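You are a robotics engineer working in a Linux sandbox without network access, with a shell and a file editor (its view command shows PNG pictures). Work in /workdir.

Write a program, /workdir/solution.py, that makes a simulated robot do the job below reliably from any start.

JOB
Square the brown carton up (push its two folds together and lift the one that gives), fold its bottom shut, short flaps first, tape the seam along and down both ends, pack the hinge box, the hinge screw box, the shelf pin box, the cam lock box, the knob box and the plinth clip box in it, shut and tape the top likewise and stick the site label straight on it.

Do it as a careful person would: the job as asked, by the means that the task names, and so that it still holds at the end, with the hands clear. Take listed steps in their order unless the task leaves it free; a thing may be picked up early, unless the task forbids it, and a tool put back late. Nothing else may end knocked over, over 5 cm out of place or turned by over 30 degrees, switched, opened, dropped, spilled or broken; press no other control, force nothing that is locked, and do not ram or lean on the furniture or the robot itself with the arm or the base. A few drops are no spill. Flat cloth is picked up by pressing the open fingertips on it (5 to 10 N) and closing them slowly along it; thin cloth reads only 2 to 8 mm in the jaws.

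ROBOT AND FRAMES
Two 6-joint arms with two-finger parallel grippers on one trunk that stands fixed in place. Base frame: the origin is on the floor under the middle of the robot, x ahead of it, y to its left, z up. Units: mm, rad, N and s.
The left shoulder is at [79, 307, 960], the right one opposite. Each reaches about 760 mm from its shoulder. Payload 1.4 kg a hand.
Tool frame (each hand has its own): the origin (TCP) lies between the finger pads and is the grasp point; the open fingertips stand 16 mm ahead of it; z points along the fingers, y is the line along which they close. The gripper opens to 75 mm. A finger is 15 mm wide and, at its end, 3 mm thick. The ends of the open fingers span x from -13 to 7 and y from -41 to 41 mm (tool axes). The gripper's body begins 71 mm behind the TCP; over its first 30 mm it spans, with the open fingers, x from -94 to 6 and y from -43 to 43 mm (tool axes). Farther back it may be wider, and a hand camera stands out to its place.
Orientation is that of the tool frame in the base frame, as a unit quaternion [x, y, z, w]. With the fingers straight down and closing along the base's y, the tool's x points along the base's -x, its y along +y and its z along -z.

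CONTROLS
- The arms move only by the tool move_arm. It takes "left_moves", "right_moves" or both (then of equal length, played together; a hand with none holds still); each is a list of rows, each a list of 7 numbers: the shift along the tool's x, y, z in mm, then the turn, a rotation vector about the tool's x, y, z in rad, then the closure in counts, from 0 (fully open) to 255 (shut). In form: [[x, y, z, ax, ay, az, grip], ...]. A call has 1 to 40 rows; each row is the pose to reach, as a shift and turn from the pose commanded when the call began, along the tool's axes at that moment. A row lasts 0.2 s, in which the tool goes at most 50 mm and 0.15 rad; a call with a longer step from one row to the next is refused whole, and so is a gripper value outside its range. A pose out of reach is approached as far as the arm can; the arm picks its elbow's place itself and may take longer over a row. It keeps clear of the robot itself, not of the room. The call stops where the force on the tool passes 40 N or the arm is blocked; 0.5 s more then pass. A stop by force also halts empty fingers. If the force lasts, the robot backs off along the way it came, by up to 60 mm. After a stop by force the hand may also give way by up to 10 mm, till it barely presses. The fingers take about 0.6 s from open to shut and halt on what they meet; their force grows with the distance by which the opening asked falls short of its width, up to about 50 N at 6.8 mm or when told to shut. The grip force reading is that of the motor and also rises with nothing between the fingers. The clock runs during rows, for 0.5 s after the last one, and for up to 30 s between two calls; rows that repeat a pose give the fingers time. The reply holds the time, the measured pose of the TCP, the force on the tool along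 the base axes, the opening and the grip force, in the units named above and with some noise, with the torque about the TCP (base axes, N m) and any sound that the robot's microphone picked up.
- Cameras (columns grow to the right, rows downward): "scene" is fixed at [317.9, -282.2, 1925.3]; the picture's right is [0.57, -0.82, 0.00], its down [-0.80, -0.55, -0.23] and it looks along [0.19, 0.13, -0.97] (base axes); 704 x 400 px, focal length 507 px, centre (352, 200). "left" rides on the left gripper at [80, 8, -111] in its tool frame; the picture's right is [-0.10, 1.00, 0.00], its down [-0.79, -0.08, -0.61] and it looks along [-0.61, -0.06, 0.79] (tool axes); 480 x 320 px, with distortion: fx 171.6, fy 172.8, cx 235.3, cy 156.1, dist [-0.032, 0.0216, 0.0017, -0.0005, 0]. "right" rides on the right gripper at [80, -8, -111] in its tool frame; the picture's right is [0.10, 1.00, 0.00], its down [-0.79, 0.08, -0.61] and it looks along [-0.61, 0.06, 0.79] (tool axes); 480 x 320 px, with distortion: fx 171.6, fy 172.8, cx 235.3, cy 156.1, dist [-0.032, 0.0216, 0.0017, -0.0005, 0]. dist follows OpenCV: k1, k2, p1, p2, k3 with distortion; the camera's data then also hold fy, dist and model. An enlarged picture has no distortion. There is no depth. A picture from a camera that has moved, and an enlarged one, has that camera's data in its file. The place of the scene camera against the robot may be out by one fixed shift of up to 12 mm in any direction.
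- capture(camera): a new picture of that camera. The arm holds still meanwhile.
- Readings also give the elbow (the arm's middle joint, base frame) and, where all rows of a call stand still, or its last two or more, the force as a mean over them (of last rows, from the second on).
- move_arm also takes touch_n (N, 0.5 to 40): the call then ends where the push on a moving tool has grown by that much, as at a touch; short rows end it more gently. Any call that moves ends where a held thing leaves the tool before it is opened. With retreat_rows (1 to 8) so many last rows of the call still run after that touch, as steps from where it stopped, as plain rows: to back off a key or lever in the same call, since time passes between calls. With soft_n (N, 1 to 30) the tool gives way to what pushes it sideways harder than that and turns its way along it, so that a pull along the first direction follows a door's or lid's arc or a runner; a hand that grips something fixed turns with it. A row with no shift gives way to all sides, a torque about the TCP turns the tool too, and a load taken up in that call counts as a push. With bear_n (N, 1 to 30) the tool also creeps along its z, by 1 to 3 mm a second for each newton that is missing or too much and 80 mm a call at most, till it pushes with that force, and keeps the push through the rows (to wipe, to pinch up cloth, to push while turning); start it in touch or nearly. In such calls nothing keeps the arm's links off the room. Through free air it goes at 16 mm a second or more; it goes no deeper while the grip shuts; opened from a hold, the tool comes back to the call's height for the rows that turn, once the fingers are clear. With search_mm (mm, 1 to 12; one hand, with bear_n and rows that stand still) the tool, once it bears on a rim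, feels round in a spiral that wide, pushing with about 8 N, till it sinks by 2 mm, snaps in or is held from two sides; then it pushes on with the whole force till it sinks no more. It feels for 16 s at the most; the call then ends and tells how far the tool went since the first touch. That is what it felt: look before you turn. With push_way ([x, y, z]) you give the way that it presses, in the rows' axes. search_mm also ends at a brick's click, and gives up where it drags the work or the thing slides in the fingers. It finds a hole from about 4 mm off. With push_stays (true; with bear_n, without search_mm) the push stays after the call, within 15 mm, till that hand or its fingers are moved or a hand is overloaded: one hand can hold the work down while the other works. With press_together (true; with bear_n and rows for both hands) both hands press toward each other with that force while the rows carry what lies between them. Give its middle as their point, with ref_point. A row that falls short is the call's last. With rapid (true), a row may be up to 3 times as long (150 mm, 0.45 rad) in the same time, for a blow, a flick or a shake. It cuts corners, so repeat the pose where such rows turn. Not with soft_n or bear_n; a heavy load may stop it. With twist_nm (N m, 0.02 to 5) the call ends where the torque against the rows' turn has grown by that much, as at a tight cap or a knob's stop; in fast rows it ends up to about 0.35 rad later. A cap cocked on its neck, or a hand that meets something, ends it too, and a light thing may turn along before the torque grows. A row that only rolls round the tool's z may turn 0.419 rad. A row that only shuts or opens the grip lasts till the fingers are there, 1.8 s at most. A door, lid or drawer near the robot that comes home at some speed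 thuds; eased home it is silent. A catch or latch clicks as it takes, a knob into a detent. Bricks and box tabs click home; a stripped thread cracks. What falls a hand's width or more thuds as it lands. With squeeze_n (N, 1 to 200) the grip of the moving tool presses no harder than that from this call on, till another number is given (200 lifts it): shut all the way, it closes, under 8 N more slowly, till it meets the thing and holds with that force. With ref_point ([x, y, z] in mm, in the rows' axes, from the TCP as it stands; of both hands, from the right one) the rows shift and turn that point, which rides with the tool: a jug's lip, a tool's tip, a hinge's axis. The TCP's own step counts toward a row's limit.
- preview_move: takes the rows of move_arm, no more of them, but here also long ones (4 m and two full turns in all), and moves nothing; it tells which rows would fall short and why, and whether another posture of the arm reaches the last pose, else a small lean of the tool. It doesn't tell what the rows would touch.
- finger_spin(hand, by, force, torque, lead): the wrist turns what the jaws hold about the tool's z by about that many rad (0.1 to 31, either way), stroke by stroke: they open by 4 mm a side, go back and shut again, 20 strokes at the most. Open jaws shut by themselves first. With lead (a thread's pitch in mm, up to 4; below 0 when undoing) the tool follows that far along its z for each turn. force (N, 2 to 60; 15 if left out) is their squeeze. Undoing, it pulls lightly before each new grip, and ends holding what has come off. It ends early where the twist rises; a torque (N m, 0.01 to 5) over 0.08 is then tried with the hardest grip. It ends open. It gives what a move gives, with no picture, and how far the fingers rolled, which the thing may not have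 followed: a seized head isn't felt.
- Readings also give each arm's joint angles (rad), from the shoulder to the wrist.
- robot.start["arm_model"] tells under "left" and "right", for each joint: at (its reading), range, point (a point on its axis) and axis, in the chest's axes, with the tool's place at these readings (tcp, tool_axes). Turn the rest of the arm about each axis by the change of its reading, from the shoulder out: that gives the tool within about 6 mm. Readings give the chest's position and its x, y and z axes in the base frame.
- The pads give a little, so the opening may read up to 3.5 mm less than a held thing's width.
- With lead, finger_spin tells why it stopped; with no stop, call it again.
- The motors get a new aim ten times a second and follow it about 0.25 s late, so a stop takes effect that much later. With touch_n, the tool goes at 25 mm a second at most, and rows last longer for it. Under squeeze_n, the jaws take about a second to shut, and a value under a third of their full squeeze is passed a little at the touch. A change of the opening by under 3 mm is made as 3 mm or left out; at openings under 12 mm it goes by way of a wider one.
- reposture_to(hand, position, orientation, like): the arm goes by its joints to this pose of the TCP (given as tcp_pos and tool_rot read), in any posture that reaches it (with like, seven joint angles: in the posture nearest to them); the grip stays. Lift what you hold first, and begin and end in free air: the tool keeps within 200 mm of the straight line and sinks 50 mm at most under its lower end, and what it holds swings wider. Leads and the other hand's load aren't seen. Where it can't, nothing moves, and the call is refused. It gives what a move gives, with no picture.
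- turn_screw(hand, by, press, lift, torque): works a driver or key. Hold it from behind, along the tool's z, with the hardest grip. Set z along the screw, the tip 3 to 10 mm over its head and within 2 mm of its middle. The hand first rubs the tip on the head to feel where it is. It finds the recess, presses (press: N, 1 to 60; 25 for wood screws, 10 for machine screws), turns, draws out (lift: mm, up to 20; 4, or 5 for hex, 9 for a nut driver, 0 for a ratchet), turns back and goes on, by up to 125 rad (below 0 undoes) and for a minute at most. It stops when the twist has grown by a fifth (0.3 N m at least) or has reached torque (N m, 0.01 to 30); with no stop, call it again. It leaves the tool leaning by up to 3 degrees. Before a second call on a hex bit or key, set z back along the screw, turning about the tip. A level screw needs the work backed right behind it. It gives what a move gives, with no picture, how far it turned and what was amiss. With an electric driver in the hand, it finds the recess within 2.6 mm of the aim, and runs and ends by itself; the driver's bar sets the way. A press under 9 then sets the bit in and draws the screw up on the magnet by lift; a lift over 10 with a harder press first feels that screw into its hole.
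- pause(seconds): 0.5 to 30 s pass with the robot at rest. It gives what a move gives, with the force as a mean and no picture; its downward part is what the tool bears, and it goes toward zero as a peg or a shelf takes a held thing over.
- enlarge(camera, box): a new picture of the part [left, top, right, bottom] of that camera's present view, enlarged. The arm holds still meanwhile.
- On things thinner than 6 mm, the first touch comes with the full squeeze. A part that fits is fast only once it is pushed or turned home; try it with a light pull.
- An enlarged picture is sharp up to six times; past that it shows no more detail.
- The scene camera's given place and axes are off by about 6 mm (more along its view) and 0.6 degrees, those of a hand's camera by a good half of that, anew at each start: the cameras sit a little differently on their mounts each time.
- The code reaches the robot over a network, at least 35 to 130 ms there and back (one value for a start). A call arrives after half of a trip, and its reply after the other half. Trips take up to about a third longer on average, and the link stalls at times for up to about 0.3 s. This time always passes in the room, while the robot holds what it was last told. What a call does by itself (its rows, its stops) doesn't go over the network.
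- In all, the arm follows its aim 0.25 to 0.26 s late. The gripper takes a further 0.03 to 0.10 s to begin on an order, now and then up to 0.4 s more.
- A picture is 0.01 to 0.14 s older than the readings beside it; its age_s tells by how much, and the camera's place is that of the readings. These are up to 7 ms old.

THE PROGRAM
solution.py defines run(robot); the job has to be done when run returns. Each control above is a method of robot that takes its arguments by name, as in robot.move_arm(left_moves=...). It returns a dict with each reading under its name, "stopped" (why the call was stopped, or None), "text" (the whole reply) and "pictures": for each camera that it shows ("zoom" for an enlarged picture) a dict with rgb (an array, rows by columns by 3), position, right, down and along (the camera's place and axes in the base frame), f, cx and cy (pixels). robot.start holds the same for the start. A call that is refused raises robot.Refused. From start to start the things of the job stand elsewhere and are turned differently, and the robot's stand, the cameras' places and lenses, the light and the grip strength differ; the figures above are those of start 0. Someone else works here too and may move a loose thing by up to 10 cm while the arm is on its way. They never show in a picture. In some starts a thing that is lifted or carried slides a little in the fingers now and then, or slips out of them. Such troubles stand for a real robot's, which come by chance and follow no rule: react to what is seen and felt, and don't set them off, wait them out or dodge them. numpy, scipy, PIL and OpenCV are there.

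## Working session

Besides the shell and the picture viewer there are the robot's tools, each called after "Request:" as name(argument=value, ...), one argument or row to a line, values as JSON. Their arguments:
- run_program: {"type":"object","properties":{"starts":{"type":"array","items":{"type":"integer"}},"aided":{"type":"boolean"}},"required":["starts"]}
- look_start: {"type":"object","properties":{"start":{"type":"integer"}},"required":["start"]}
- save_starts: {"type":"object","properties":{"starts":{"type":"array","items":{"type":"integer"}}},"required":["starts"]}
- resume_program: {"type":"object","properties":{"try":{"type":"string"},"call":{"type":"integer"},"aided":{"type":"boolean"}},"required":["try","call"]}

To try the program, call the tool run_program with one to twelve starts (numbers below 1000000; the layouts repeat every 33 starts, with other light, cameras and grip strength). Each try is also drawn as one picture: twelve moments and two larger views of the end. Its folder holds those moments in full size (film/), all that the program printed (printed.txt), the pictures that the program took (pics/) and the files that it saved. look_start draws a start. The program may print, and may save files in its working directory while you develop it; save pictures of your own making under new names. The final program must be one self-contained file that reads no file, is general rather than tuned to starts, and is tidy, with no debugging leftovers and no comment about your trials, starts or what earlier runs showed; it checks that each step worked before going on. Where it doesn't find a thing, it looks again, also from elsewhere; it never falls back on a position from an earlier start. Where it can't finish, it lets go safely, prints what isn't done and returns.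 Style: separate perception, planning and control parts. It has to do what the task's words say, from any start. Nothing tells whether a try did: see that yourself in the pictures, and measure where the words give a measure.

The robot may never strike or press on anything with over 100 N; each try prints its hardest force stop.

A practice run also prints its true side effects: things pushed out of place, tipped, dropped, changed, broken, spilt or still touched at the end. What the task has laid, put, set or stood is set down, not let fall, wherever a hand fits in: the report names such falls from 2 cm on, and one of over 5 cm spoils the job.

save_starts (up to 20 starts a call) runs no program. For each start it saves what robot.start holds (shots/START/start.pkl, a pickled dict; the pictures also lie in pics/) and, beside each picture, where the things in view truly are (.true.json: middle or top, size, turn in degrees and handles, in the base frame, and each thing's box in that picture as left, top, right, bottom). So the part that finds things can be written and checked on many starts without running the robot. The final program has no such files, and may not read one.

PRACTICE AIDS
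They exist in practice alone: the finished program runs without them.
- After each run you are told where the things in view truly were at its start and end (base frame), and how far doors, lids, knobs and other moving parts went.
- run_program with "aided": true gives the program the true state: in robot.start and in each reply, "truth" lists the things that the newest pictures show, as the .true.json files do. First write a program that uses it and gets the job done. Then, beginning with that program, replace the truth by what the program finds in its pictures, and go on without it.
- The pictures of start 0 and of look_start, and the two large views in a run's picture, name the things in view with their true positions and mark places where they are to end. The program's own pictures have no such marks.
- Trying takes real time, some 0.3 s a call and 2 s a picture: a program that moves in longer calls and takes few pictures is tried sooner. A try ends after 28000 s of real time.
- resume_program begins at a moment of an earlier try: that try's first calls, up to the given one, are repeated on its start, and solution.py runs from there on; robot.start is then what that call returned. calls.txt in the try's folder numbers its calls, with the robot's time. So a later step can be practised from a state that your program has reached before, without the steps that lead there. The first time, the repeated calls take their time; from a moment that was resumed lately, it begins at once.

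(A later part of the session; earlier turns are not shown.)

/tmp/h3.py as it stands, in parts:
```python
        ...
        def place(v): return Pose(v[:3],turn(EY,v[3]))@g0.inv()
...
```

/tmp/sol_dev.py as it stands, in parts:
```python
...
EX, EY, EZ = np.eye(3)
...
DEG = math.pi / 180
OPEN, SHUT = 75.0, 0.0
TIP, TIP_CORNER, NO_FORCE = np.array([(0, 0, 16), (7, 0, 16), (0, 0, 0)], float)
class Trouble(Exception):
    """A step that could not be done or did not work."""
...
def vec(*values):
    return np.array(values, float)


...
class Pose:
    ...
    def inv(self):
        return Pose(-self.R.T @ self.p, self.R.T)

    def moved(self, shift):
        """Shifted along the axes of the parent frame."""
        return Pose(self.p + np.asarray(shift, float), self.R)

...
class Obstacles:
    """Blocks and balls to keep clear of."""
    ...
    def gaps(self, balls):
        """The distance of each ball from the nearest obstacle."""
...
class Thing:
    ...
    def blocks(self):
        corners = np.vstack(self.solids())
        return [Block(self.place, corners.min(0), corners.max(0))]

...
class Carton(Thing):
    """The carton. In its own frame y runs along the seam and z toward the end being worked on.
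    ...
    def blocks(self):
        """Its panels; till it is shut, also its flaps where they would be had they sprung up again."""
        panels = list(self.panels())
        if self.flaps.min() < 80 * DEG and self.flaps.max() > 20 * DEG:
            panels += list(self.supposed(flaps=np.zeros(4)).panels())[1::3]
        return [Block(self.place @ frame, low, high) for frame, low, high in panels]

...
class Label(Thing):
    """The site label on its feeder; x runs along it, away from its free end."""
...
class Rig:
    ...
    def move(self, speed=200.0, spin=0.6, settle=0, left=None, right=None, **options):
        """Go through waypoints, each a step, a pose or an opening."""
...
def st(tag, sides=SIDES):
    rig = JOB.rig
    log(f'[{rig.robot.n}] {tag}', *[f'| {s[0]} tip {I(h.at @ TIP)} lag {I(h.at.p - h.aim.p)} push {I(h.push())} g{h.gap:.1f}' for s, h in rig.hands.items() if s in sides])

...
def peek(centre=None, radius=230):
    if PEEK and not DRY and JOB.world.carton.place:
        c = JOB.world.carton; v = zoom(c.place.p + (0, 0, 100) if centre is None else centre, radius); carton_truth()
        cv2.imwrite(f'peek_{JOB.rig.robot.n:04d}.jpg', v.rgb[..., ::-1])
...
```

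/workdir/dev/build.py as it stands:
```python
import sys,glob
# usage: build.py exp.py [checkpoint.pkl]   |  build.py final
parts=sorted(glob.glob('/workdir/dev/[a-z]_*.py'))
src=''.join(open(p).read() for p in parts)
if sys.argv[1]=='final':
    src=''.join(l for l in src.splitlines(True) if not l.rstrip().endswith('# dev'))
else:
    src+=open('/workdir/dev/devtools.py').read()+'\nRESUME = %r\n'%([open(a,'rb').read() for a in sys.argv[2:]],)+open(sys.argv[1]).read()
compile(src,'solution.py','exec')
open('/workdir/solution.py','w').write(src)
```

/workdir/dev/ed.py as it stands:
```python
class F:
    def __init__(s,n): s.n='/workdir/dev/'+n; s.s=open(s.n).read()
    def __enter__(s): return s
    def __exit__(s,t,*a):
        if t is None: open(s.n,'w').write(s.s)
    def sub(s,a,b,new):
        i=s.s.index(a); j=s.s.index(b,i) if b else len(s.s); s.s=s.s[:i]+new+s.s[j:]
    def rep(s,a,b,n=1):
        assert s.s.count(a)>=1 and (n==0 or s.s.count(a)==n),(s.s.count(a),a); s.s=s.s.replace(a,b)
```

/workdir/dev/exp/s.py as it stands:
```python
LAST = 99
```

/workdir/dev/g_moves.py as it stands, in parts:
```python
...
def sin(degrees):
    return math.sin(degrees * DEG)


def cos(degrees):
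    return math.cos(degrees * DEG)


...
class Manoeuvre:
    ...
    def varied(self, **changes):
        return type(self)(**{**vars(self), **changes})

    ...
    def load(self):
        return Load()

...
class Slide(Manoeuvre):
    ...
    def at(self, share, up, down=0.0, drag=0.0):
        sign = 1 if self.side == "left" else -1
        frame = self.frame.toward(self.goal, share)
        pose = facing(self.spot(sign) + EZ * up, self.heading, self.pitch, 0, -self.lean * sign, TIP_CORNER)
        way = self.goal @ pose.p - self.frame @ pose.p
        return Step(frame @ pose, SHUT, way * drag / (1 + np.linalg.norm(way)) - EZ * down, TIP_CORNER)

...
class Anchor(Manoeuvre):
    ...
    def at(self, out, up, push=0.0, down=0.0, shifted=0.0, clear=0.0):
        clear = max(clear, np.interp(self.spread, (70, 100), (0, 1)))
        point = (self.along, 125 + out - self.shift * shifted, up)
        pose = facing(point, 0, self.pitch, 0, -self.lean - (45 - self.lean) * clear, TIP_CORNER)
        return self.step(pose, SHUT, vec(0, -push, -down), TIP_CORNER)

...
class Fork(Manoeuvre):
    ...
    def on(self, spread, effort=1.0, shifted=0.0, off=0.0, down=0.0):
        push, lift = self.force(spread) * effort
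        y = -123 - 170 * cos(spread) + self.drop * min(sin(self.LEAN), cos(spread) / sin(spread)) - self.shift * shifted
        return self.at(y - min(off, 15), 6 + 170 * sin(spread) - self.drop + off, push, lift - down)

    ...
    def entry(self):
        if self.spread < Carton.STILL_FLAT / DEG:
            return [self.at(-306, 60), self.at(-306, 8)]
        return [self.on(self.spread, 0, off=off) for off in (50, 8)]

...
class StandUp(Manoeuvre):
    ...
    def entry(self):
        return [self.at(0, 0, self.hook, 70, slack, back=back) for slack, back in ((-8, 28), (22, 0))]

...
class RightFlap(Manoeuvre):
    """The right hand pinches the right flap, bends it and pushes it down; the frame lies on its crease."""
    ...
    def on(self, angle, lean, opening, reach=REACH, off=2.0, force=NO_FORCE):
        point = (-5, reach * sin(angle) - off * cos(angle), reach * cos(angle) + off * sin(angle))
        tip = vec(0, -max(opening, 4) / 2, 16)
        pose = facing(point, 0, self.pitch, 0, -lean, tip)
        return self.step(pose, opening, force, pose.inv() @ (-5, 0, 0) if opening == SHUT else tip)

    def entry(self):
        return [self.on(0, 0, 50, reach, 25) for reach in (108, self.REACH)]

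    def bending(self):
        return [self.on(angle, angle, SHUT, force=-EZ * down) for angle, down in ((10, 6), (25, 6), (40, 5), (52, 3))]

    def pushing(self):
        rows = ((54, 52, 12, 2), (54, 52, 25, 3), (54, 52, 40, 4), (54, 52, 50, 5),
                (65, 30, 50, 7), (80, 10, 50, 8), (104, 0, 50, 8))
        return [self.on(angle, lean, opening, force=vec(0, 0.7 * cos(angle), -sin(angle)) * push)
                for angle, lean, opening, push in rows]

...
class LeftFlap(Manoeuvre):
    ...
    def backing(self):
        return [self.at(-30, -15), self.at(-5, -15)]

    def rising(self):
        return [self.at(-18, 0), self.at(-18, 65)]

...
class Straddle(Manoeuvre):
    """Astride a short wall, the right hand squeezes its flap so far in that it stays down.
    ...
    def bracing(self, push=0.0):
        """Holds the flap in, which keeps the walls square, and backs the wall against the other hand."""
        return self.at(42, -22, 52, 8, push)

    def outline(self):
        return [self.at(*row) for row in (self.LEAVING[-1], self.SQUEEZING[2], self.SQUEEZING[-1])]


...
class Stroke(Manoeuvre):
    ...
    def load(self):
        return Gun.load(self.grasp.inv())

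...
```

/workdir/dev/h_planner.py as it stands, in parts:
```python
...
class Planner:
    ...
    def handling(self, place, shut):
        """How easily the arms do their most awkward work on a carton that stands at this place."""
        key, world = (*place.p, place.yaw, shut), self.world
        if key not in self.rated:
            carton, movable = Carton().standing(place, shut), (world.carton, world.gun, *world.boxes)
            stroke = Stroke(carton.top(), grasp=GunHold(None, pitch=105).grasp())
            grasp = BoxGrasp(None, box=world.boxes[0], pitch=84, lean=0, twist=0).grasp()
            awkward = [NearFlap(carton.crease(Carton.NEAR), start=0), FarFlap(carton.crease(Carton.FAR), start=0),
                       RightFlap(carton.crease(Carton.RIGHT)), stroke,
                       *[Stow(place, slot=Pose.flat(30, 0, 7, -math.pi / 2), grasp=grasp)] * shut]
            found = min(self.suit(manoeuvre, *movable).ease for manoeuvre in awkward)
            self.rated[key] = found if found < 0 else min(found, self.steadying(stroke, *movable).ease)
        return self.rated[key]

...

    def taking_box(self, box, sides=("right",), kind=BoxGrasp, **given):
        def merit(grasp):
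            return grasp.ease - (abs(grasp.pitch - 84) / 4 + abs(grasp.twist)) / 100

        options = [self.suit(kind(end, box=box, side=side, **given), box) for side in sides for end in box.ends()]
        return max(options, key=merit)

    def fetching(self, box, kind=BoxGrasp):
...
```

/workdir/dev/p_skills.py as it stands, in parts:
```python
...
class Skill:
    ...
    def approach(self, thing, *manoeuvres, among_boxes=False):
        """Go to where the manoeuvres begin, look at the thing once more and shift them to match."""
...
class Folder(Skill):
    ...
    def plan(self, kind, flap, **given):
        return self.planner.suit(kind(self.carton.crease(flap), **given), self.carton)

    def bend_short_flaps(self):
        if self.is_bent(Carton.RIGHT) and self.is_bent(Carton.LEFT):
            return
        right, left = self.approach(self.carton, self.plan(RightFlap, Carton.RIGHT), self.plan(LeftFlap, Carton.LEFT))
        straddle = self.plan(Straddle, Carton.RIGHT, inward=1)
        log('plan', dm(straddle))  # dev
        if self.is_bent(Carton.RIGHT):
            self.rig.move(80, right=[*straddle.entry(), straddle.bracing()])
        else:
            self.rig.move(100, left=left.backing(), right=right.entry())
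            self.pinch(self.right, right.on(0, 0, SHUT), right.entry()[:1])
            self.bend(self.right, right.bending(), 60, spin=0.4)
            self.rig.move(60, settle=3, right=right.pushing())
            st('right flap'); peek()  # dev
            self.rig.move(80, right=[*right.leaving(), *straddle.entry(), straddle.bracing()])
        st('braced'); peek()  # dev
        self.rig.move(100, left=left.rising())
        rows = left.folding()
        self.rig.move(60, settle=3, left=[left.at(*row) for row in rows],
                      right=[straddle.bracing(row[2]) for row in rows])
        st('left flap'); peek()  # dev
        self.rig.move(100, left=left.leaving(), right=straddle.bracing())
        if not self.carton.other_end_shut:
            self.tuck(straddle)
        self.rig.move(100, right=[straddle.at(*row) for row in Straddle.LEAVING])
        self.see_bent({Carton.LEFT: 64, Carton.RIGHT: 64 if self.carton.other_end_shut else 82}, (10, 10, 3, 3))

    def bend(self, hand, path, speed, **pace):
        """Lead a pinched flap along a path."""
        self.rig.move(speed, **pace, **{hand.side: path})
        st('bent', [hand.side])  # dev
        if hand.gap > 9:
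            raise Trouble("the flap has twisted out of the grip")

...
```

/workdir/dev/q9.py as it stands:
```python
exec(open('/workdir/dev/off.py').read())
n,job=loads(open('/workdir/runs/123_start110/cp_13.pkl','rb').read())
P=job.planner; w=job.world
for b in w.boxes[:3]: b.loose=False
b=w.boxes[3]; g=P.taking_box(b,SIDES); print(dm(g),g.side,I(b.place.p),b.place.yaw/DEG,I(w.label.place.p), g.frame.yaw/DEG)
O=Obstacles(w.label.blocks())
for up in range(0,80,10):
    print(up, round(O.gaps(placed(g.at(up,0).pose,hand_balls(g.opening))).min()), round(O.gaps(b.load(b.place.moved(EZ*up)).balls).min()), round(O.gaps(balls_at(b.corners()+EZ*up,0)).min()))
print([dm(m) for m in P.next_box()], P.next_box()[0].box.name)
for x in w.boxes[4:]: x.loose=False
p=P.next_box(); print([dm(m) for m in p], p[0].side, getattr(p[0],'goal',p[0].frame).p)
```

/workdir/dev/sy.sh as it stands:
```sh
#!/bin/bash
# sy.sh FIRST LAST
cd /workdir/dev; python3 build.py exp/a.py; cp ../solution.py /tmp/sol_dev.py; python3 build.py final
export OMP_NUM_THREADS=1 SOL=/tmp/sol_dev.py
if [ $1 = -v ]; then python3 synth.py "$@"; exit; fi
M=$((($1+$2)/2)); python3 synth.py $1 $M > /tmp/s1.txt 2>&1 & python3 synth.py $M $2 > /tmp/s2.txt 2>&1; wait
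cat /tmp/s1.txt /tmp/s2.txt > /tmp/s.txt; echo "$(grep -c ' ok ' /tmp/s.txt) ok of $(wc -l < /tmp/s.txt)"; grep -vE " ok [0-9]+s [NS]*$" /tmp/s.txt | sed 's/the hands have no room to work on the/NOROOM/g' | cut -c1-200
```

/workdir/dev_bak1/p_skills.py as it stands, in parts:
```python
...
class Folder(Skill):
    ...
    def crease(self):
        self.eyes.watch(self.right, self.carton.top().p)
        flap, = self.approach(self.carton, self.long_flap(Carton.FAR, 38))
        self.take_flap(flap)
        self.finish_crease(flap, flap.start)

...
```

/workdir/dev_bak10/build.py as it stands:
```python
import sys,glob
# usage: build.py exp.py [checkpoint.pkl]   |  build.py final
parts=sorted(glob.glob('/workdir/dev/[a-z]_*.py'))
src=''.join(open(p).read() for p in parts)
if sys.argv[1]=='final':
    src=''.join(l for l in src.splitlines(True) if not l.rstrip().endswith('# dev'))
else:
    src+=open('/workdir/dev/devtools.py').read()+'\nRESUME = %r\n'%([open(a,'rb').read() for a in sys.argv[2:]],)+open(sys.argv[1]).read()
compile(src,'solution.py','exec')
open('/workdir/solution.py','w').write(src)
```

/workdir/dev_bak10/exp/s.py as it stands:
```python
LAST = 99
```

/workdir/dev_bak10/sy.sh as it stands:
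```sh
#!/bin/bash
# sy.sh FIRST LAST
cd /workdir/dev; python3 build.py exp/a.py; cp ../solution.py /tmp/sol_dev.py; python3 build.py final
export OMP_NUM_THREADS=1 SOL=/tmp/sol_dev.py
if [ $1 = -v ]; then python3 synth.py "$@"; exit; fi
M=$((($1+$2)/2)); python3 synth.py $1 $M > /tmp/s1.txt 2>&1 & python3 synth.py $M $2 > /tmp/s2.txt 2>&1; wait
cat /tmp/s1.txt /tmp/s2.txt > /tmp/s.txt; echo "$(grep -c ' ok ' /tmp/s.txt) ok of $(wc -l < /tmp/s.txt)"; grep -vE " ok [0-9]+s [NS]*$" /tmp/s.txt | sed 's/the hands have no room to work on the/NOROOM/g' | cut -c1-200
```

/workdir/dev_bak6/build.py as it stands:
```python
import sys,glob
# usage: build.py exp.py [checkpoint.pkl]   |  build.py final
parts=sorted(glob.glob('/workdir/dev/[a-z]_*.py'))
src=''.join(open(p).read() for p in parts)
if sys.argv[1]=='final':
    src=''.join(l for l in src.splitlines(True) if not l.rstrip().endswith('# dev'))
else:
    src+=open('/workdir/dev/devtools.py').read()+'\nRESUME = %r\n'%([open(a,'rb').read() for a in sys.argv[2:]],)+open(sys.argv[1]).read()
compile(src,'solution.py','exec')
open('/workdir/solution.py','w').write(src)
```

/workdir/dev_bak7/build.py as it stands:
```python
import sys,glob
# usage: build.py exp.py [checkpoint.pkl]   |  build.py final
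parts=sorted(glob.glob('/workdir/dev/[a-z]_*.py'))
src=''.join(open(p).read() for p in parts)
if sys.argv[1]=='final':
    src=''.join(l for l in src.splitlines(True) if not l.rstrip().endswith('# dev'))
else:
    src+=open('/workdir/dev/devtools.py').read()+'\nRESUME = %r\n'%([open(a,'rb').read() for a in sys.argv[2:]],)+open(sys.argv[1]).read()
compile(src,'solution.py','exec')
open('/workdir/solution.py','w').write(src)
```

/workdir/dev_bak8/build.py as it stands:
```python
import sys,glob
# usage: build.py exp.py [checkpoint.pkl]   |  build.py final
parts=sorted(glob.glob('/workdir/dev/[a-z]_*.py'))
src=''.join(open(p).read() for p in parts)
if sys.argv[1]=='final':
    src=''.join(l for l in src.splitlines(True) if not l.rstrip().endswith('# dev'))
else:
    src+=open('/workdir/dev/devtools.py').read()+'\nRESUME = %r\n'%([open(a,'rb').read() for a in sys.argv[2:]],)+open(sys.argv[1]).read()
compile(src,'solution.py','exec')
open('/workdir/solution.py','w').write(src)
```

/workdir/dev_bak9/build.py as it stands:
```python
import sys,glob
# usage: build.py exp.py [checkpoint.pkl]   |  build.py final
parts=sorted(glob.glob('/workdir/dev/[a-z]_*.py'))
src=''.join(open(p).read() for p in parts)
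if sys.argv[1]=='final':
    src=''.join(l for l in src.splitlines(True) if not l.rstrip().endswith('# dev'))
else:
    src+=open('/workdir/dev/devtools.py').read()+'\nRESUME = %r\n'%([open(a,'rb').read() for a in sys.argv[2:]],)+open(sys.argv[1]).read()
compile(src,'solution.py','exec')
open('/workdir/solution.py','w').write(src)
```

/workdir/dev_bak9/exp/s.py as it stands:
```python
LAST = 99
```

```bash
cd /workdir/dev; cat > /tmp/e.py <<'EOF'
exec(open('/workdir/dev/ed.py').read())
with F('h_planner.py') as f:
    f.rep('''    def taking_box(self, box, sides=("right",), kind=BoxGrasp, **given):
''','''    def taking_box(self, box, sides=("right",), kind=BoxGrasp, **given):
        """The best grasp for a box; none is good for one that would brush the label's free end on its way up."""
''')
    f.rep('''        return max(options, key=merit)
''','''        best, rising = max(options, key=merit), box.load(box.place.moved(EZ * (Label.HEIGHT - box.height / 2)))
        gap = Obstacles(self.world.label.blocks()).gaps(rising.balls).min()
        return best.varied(ease=min(best.ease, np.interp(gap, (-20, 1, 6), (0.02, 0.15, 1))))
''')
with F('g_moves.py') as f:
    f.rep('''        return [self.on(0, 0, 50, reach, 25) for reach in (108, self.REACH)]

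    def bending(self):
        return [self.on(angle, angle, SHUT, force=-EZ * down) for angle, down in ((10, 6), (25, 6), (40, 5), (52, 3))]
''','''        """The fingers open the wider the more the flap leans, since its angle is then hard to see."""
        opening = min(OPEN, 50 + 2 * self.start)
        return [self.on(self.start, self.start, opening, reach, opening / 2) for reach in (108, self.REACH)]

    def pinch(self):
        return self.on(self.start, self.start, SHUT)

    def bending(self):
        rows = (10, 6), (25, 6), (40, 5), (52, 3)
        return [self.on(angle, angle, SHUT, force=-EZ * down) for angle, down in rows if angle > self.start]
''')
    f.rep('''force=vec(0, 0.7 * cos(angle), -sin(angle)) * push)
                for angle, lean, opening, push in rows]''','''force=vec(0, 0.7 * cos(angle - 8), -sin(angle - 8)) * push)
                for angle, lean, opening, push in rows]''')
with F('h_planner.py') as f:
    f.rep('RightFlap(carton.crease(Carton.RIGHT))','RightFlap(carton.crease(Carton.RIGHT), start=0)')
with F('p_skills.py') as f:
    f.rep('''        right, left = self.approach(self.carton, self.plan(RightFlap, Carton.RIGHT), self.plan(LeftFlap, Carton.LEFT))
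''','''        right = self.plan(RightFlap, Carton.RIGHT, start=max(0, self.carton.flaps[Carton.RIGHT] / DEG))
        right, left = self.approach(self.carton, right, self.plan(LeftFlap, Carton.LEFT))
''')
    f.sub('''            self.rig.move(100, left=left.backing(), right=right.entry())
''','''        st('braced')''','''            self.rig.move(100, left=left.backing(), right=right.entry())
            self.bend_right_flap(right)
            self.rig.move(80, right=[*right.leaving(), *straddle.entry(), straddle.bracing()])
''')
    f.rep('''        st('braced'); peek()  # dev
''','''        st('braced'); peek()  # dev
        self.check_depth(straddle, -5 if self.carton.other_end_shut else -18, straddle.leaving())
''')
    f.rep('[straddle.at(*row) for row in Straddle.LEAVING]','straddle.leaving()',2)
    f.rep('''    def bend(self, hand, path, speed, **pace):''','''    def bend_right_flap(self, plan):
        self.pinch(self.right, plan.pinch(), plan.entry()[:1])
        self.bend(self.right, plan.bending(), 60, spin=0.4)
        self.rig.move(60, settle=3, right=plan.pushing())
        st('right flap'); peek()  # dev
        self.check_depth(plan, 5, plan.leaving())

    def check_depth(self, plan, height, way_back):
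        """The right fingertips should have got below this height over the crease."""
        if (plan.frame.inv() @ self.right.at @ TIP)[2] > height:
            self.rig.move(80, right=way_back)
            raise Trouble("the right flap did not go down")

    def bend(self, hand, path, speed, **pace):''')
with F('g_moves.py') as f:
    f.rep('''        return self.at(42, -22, 52, 8, push)
''','''        return self.at(42, -22, 52, 8, push)

    def leaving(self):
        return [self.at(*row) for row in self.LEAVING]
''')
EOF
python3 /tmp/e.py; OMP_NUM_THREADS=1 python3 q9.py | tail -2; grep -n "checkpoint" ../runs/123_start113/log.txt | head -8; cat exp/inj.py
```

```text
['BoxGrasp(84 20 0) 1.00', 'BoxGrasp(84 20 0) 1.00'] knob box
['Nudge(65 0 0) 0.90'] left [440.2 229.3 743.7]
8:== checkpoint 01 call 63 t100 -> square
15:== checkpoint 02 call 85 t154 -> stand_up
21:== checkpoint 03 call 99 t177 -> park_gun
26:== checkpoint 04 call 111 t198 -> straighten
27:== checkpoint 05 call 112 t200 -> bend_short_flaps
158:== checkpoint 06 call 240 t416 -> tuck_left_flap
168:== checkpoint 07 call 256 t435 -> crease_far_flap
177:== checkpoint 08 call 274 t460 -> seal
LAST = 18
def _once(cls, name, when, count=1):
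    old = getattr(cls, name); state = [count]
    def new(self, *a, **k):
        if state[0] and when(self, *a, **k):
            state[0] -= 1; raise Trouble('INJECTED in ' + name)
        return old(self, *a, **k)
    setattr(cls, name, new)
def _inside(name): 
    f = sys._getframe()
    while f:
        if f.f_code.co_name == name: return True
        f = f.f_back
_once(Rig, 'travel', lambda s, *a, **k: _inside('hand_over'), 2)
_once(Rig, 'travel', lambda s, *a, **k: _inside('shut') and not _inside('clasp'), 1)
```

```bash
cd /workdir/dev; cat > exp/i2.py <<'EOF'
LAST = 6
def _inside(name):
    f = sys._getframe()
    while f:
        if f.f_code.co_name == name: return True
        f = f.f_back
_old = RightFlap.pushing; _n = [1]
def _pushing(self):
    if _n[0] and _inside('bend_right_flap'):
        _n[0] -= 1; return _old(self)[:5]
    return _old(self)
RightFlap.pushing = _pushing
EOF
python3 build.py exp/i2.py ../runs/123_start113/cp_05.pkl
```

```text
(no output)
```

Request:
resume_program(
  try="123_start113",
  call=112,
  aided=true,
)

```text
start 113: the program ran to its end; ended at 295 s after 59 calls; force stops 0; side effects: none; picture: runs/125_start113/film.png
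truly, at the start (base frame, mm): brown carton middle [543.0, -229.0, 742.0], turned -100.0 degrees; hinge box middle [550.0, 87.0, 758.0], turned 39.0 degrees; brown carton inside top [499.0, -221.0, 828.0], turned -100.0 degrees; hinge screw box middle [407.0, -43.0, 756.0], turned -27.0 degrees; shelf pin box middle [427.0, 45.0, 754.0], turned -85.0 degrees; cam lock box middle [732.0, 103.0, 757.0], turned -158.0 degrees; knob box middle [546.0, -20.0, 759.0], turned 63.0 degrees; plinth clip box middle [458.0, 199.0, 757.0], turned -160.0 degrees; site label middle [691.0, -26.0, 815.0], turned -105.0 degrees; brown carton left bottom flap middle [461.0, -178.0, 749.0], turned to 0.0 degrees (shut 90.0, open 0.0); brown carton front bottom flap middle [451.0, -212.0, 742.0], turned to 0.0 degrees (shut 90.0, open 0.0); brown carton back bottom flap middle [420.0, -379.0, 752.0], turned to 0.0 degrees (shut 90.0, open 0.0); brown carton left wall middle [550.0, -195.0, 749.0], turned to 2.0 degrees (shut 90.0, open 0.0); brown carton back wall middle [512.0, -396.0, 752.0], turned to 178.0 degrees (shut 90.0, open 0.0); brown carton left top flap middle [638.0, -211.0, 749.0], turned to 0.0 degrees (shut 90.0, open 0.0)
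truly, at the end (base frame, mm): brown carton middle [384.0, -320.0, 876.0], turned -70.0 degrees; hinge box middle [550.0, 87.0, 758.0], turned 39.0 degrees; brown carton inside top [466.0, -291.0, 921.0], turned -70.0 degrees; hinge screw box middle [407.0, -43.0, 756.0], turned -27.0 degrees; shelf pin box middle [427.0, 45.0, 754.0], turned -85.0 degrees; cam lock box middle [732.0, 103.0, 757.0], turned -158.0 degrees; knob box middle [546.0, -20.0, 759.0], turned 63.0 degrees; plinth clip box middle [458.0, 199.0, 757.0], turned -160.0 degrees; site label middle [691.0, -26.0, 815.0], turned -105.0 degrees; brown carton left bottom flap middle [439.0, -220.0, 923.0], turned to 90.2 degrees (shut 90.0, open 0.0); brown carton front bottom flap middle [383.0, -321.0, 970.0], turned to -1.4 degrees (shut 90.0, open 0.0); brown carton left wall middle [426.0, -179.0, 876.0], turned to 87.7 degrees (shut 90.0, open 0.0); brown carton back bottom flap middle [551.0, -267.0, 970.0], turned to -1.4 degrees (shut 90.0, open 0.0); brown carton back wall middle [550.0, -267.0, 876.0], turned to 92.3 degrees (shut 90.0, open 0.0); brown carton right bottom flap middle [495.0, -367.0, 923.0], turned to 90.5 degrees (shut 90.0, open 0.0); brown carton left top flap middle [426.0, -179.0, 787.0], turned to 0.0 degrees (shut 90.0, open 0.0)
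truly, parts that move: brown carton left bottom flap turns from 90 (shut) to 0 (open) degrees: 0 at the start, 0 to 167 on the way, 90.2 at the end; brown carton front bottom flap turns from 90 (shut) to 0 (open) degrees: 0 at the start, -1.5 to 1.4 on the way, -1.4 at the end; brown carton back bottom flap turns from 90 (shut) to 0 (open) degrees: 0 at the start, -7.9 to 0.4 on the way, -1.4 at the end; brown carton left wall turns from 90 (shut) to 0 (open) degrees: 2 at the start, 2 to 88 on the way, 87.7 at the end; brown carton back wall turns from 90 (shut) to 0 (open) degrees: 178 at the start, 92 to 178 on the way, 92.3 at the end; brown carton left top flap turns from 90 (shut) to 0 (open) degrees: 0 at the start, 0 to 0 on the way, 0 at the end; brown carton right bottom flap turns from 90 (shut) to 0 (open) degrees: -0 at the start, -0 to 167.6 on the way, 90.5 at the end; brown carton right wall turns from 90 (shut) to 0 (open) degrees: 86.9 at the start, 81 to 88 on the way, 87.6 at the end
Trying again, since the right flap did not go down.
The carton is packed, taped and labelled.
```

```bash
cd /workdir/runs; awk '!/ saw /{if(p)print p; p=""; print; next} {p=$0}' 125_start113/log.txt | cut -c1-165; grep -E "checkpoint 1[35]" 123_start113/log.txt 123_start110/log.txt
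```

```text
plan RightFlap(61) 1.00 LeftFlap(35 -85) 1.00
[117]  saw carton by srl [0.36, 0.73] at 454,-287/24 moved 1,-1/0.1 spread 86 flaps 2,-2,-1,1
plan Straddle(66) 1.00
[120] bent | r tip 479,-371,955 lag 5,-14,18 push -1,3,-2 g2.8
[121] right flap | l tip 407,-174,892 lag -2,11,-9 push 3,-6,-2 g0.0 | r tip 474,-344,945 lag 27,-25,42 push 0,4,-8 g50.8
    truth: carton 372,-320,876 yaw -66.0 tilt 90, bbf -4, lw 84, rbf 52, rw 84
TROUBLE 123 the right flap did not go down
    truth: carton 378,-325,876 yaw -66.0 tilt 90, bw 96, lw 84, rbf 26
[132]  saw carton by srl [0.33, 0.69] at 452,-296/24 moved -2,-9/0.8 spread 85 flaps 2,16,1,-2
    truth: carton 378,-325,876 yaw -66.0 tilt 90, bw 96, lw 84, rbf 26
plan RightFlap(68) 1.00 LeftFlap(35 -85) 1.00
[137]  saw carton by srl [0.32, 0.69] at 451,-297/24 moved -1,-1/-0.5 spread 85 flaps 2,24,2,-3
plan Straddle(66) 1.00
[140] bent | r tip 485,-374,962 lag 8,-8,23 push -1,1,-4 g2.8
[141] right flap | l tip 405,-190,897 lag -2,5,-4 push 2,-3,-1 g0.0 | r tip 460,-337,901 lag 10,-3,15 push 0,1,-5 g50.4
    truth: carton 383,-338,876 yaw -67.0 tilt 90, bw 92, lw 88, rbf 114, rw 88
[143] braced | l tip 405,-191,898 lag -1,4,-3 push 1,-3,-1 g0.0 | r tip 490,-405,885 lag 11,-2,18 push 0,1,-6 g51.6
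    truth: carton 389,-340,876 yaw -66.0 tilt 90, lw 88, rbf 129, rw 88
[146] left flap | l tip 424,-256,891 lag 16,-32,63 push 0,0,-6 g0.0 | r tip 488,-408,879 lag 7,1,12 push 0,0,-4 g51.6
    truth: carton 388,-342,876 yaw -66.0 tilt 90, lbf 126, lw 88, rbf 134, rw 88
   !! 149 stopped in row 8 (right hand): the held thing left the tool
[149] squeezed | r tip 483,-411,874 lag 0,0,0 push 0,0,0 g16.8
    truth: carton 385,-319,881 yaw -71.0 tilt 90, bw 93, lbf 69, lw 87, rbf 168, rw 87
[154]  saw carton by srl [0.35, 0.67] at 463,-305/20 moved 11,-8/-4.3 spread 89 flaps 20,26,2,-3
    truth: carton 389,-331,876 yaw -70.0 tilt 90, lbf 69, lw 88, rbf 108, rw 88
== checkpoint 06 call 155 t276 -> tuck_left_flap
plan Straddle(80) 1.00
[162]  saw carton by srl [0.36, 0.7] at 463,-305/20 moved 1,0/-0.1 spread 89 flaps 66,96,1,-3
[163] straddle | r tip 412,-198,879 lag 6,-6,11 push 0,1,-4 g66.4
    truth: carton 389,-331,876 yaw -70.0 tilt 90, bw 92, lbf 136, lw 88
   !! 165 stopped in row 9 (right hand): the held thing left the tool
[165] squeezed | r tip 408,-195,875 lag 0,0,0 push 0,0,0 g16.8
    truth: carton 387,-328,877 yaw -69.0 tilt 90, bw 92, lbf 167, lw 88
[170]  saw carton by srl [0.37, 0.75] at 462,-293/20 moved -1,12/0.6 spread 89 flaps 80,96,-3,0
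    truth: carton 384,-320,876 yaw -70.0 tilt 90, bw 92, lbf 90, lw 88, rbf 90
== checkpoint 07 call 171 t295
123_start113/log.txt:== checkpoint 13 call 396 t634 -> pack
123_start113/log.txt:== checkpoint 15 call 536 t870 -> bend_short_flaps
123_start110/log.txt:== checkpoint 13 call 293 t454 -> pack
123_start110/log.txt:== checkpoint 15 call 449 t709 -> bend_short_flaps
```

```bash
cd /workdir/dev; python3 build.py exp/s.py ../runs/123_start110/cp_13.pkl
```

```text
(no output)
```

Request:
resume_program(
  try="123_start110",
  call=293,
  aided=true,
)

```text
start 110: the program ran to its end; ended at 1016 s after 353 calls; force stops 0; side effects: none; picture: runs/126_start110/film.png
truly, at the start (base frame, mm): brown carton middle [468.0, -124.0, 742.0], turned -77.0 degrees; hinge box middle [343.0, 317.0, 758.0], turned -158.0 degrees; brown carton inside top [424.0, -133.0, 828.0], turned -77.0 degrees; hinge screw box middle [368.0, 219.0, 756.0], turned -72.0 degrees; shelf pin box middle [297.0, 101.0, 754.0], turned -90.0 degrees; cam lock box middle [467.0, 202.0, 757.0], turned -28.0 degrees; knob box middle [518.0, 332.0, 759.0], turned 1.0 degrees; plinth clip box middle [416.0, 58.0, 757.0], turned 125.0 degrees; site label middle [562.0, 189.0, 815.0], turned -89.0 degrees; brown carton left bottom flap middle [372.0, -109.0, 749.0], turned to 0.0 degrees (shut 90.0, open 0.0); brown carton front bottom flap middle [376.0, -144.0, 742.0], turned to 0.0 degrees (shut 90.0, open 0.0); brown carton left wall middle [460.0, -89.0, 749.0], turned to 2.0 degrees (shut 90.0, open 0.0); brown carton back bottom flap middle [414.0, -310.0, 752.0], turned to 0.0 degrees (shut 90.0, open 0.0); brown carton left top flap middle [548.0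, -70.0, 749.0], turned to 0.0 degrees (shut 90.0, open 0.0); brown carton front top flap middle [559.0, -103.0, 742.0], turned to 0.0 degrees (shut 90.0, open 0.0); brown carton back wall middle [505.0, -289.0, 752.0], turned to 178.0 degrees (shut 90.0, open 0.0)
truly, at the end (base frame, mm): brown carton middle [578.0, -284.0, 792.0], turned -69.0 degrees; hinge box middle [495.0, -391.0, 765.0], turned -160.0 degrees; brown carton inside top [497.0, -315.0, 748.0], turned -69.0 degrees; hinge screw box middle [560.0, -377.0, 763.0], turned -158.0 degrees; shelf pin box middle [470.0, -321.0, 757.0], turned -157.0 degrees; cam lock box middle [530.0, -324.0, 799.0], turned 20.0 degrees; knob box middle [521.0, -305.0, 764.0], turned -159.0 degrees; plinth clip box middle [473.0, -332.0, 795.0], turned 20.0 degrees; site label middle [463.0, -334.0, 845.0], turned -160.0 degrees
truly, parts that move: brown carton left bottom flap turns from 90 (shut) to 0 (open) degrees: 0 at the start, 0 to 165 on the way, 89.7 at the end; brown carton front bottom flap turns from 90 (shut) to 0 (open) degrees: 0 at the start, -1.4 to 90.3 on the way, 90 at the end; brown carton left wall turns from 90 (shut) to 0 (open) degrees: 2 at the start, 2 to 135 on the way, 89.6 at the end; brown carton back bottom flap turns from 90 (shut) to 0 (open) degrees: 0 at the start, -4.2 to 90.3 on the way, 90 at the end; brown carton left top flap turns from 90 (shut) to 0 (open) degrees: 0 at the start, -1.5 to 162.3 on the way, 89.9 at the end; brown carton front top flap turns from 90 (shut) to 0 (open) degrees: 0 at the start, -2.2 to 90.3 on the way, 90.2 at the end; brown carton back wall turns from 90 (shut) to 0 (open) degrees: 178 at the start, 45 to 178 on the way, 90.4 at the end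; brown carton back top flap turns from 90 (shut) to 0 (open) degrees: 0 at the start, -0.7 to 90.3 on the way, 90.2 at the end
The carton is packed, taped and labelled.
```

```bash
cd /workdir/runs; grep -E "Nudge|label|TROUBLE|right flap" 126_start110/log.txt | cut -c1-165; cd ../dev; ./sy.sh 0 33; python3 build.py exp/s.py
```

```text
plan Nudge(65 0 0) 0.90
[466] right flap | l tip 445,-197,808 lag -1,13,-14 push 2,-5,-1 g0.0 | r tip 488,-362,831 lag 22,-5,23 push 0,1,-7 g50.2
[598]  saw site label by sl [0.57, 0.65] at 553,185/0 moved 0,0/0.0
[605]  saw site label by s [0.4, 1.0] at 460,-351/-70 moved 3,0/-0.4
[611]  saw site label by sl [0.69, 0.82] at 452,-337/-70 moved 1,-4/-0.5
[628]  saw site label by srl [0.71, 0.83] at 452,-337/-70 moved 0,0/0.1
   label -38,-4,2 0.09 {'name': 'site label', 'centre': [463.0, -334.0, 845.0], 'size': [76.0, 114.0, 0.0], 'yaw': -160.0, 'tilt': 0, 'foot_top_z': [845.0, 845.0]}
30 ok of 30
```

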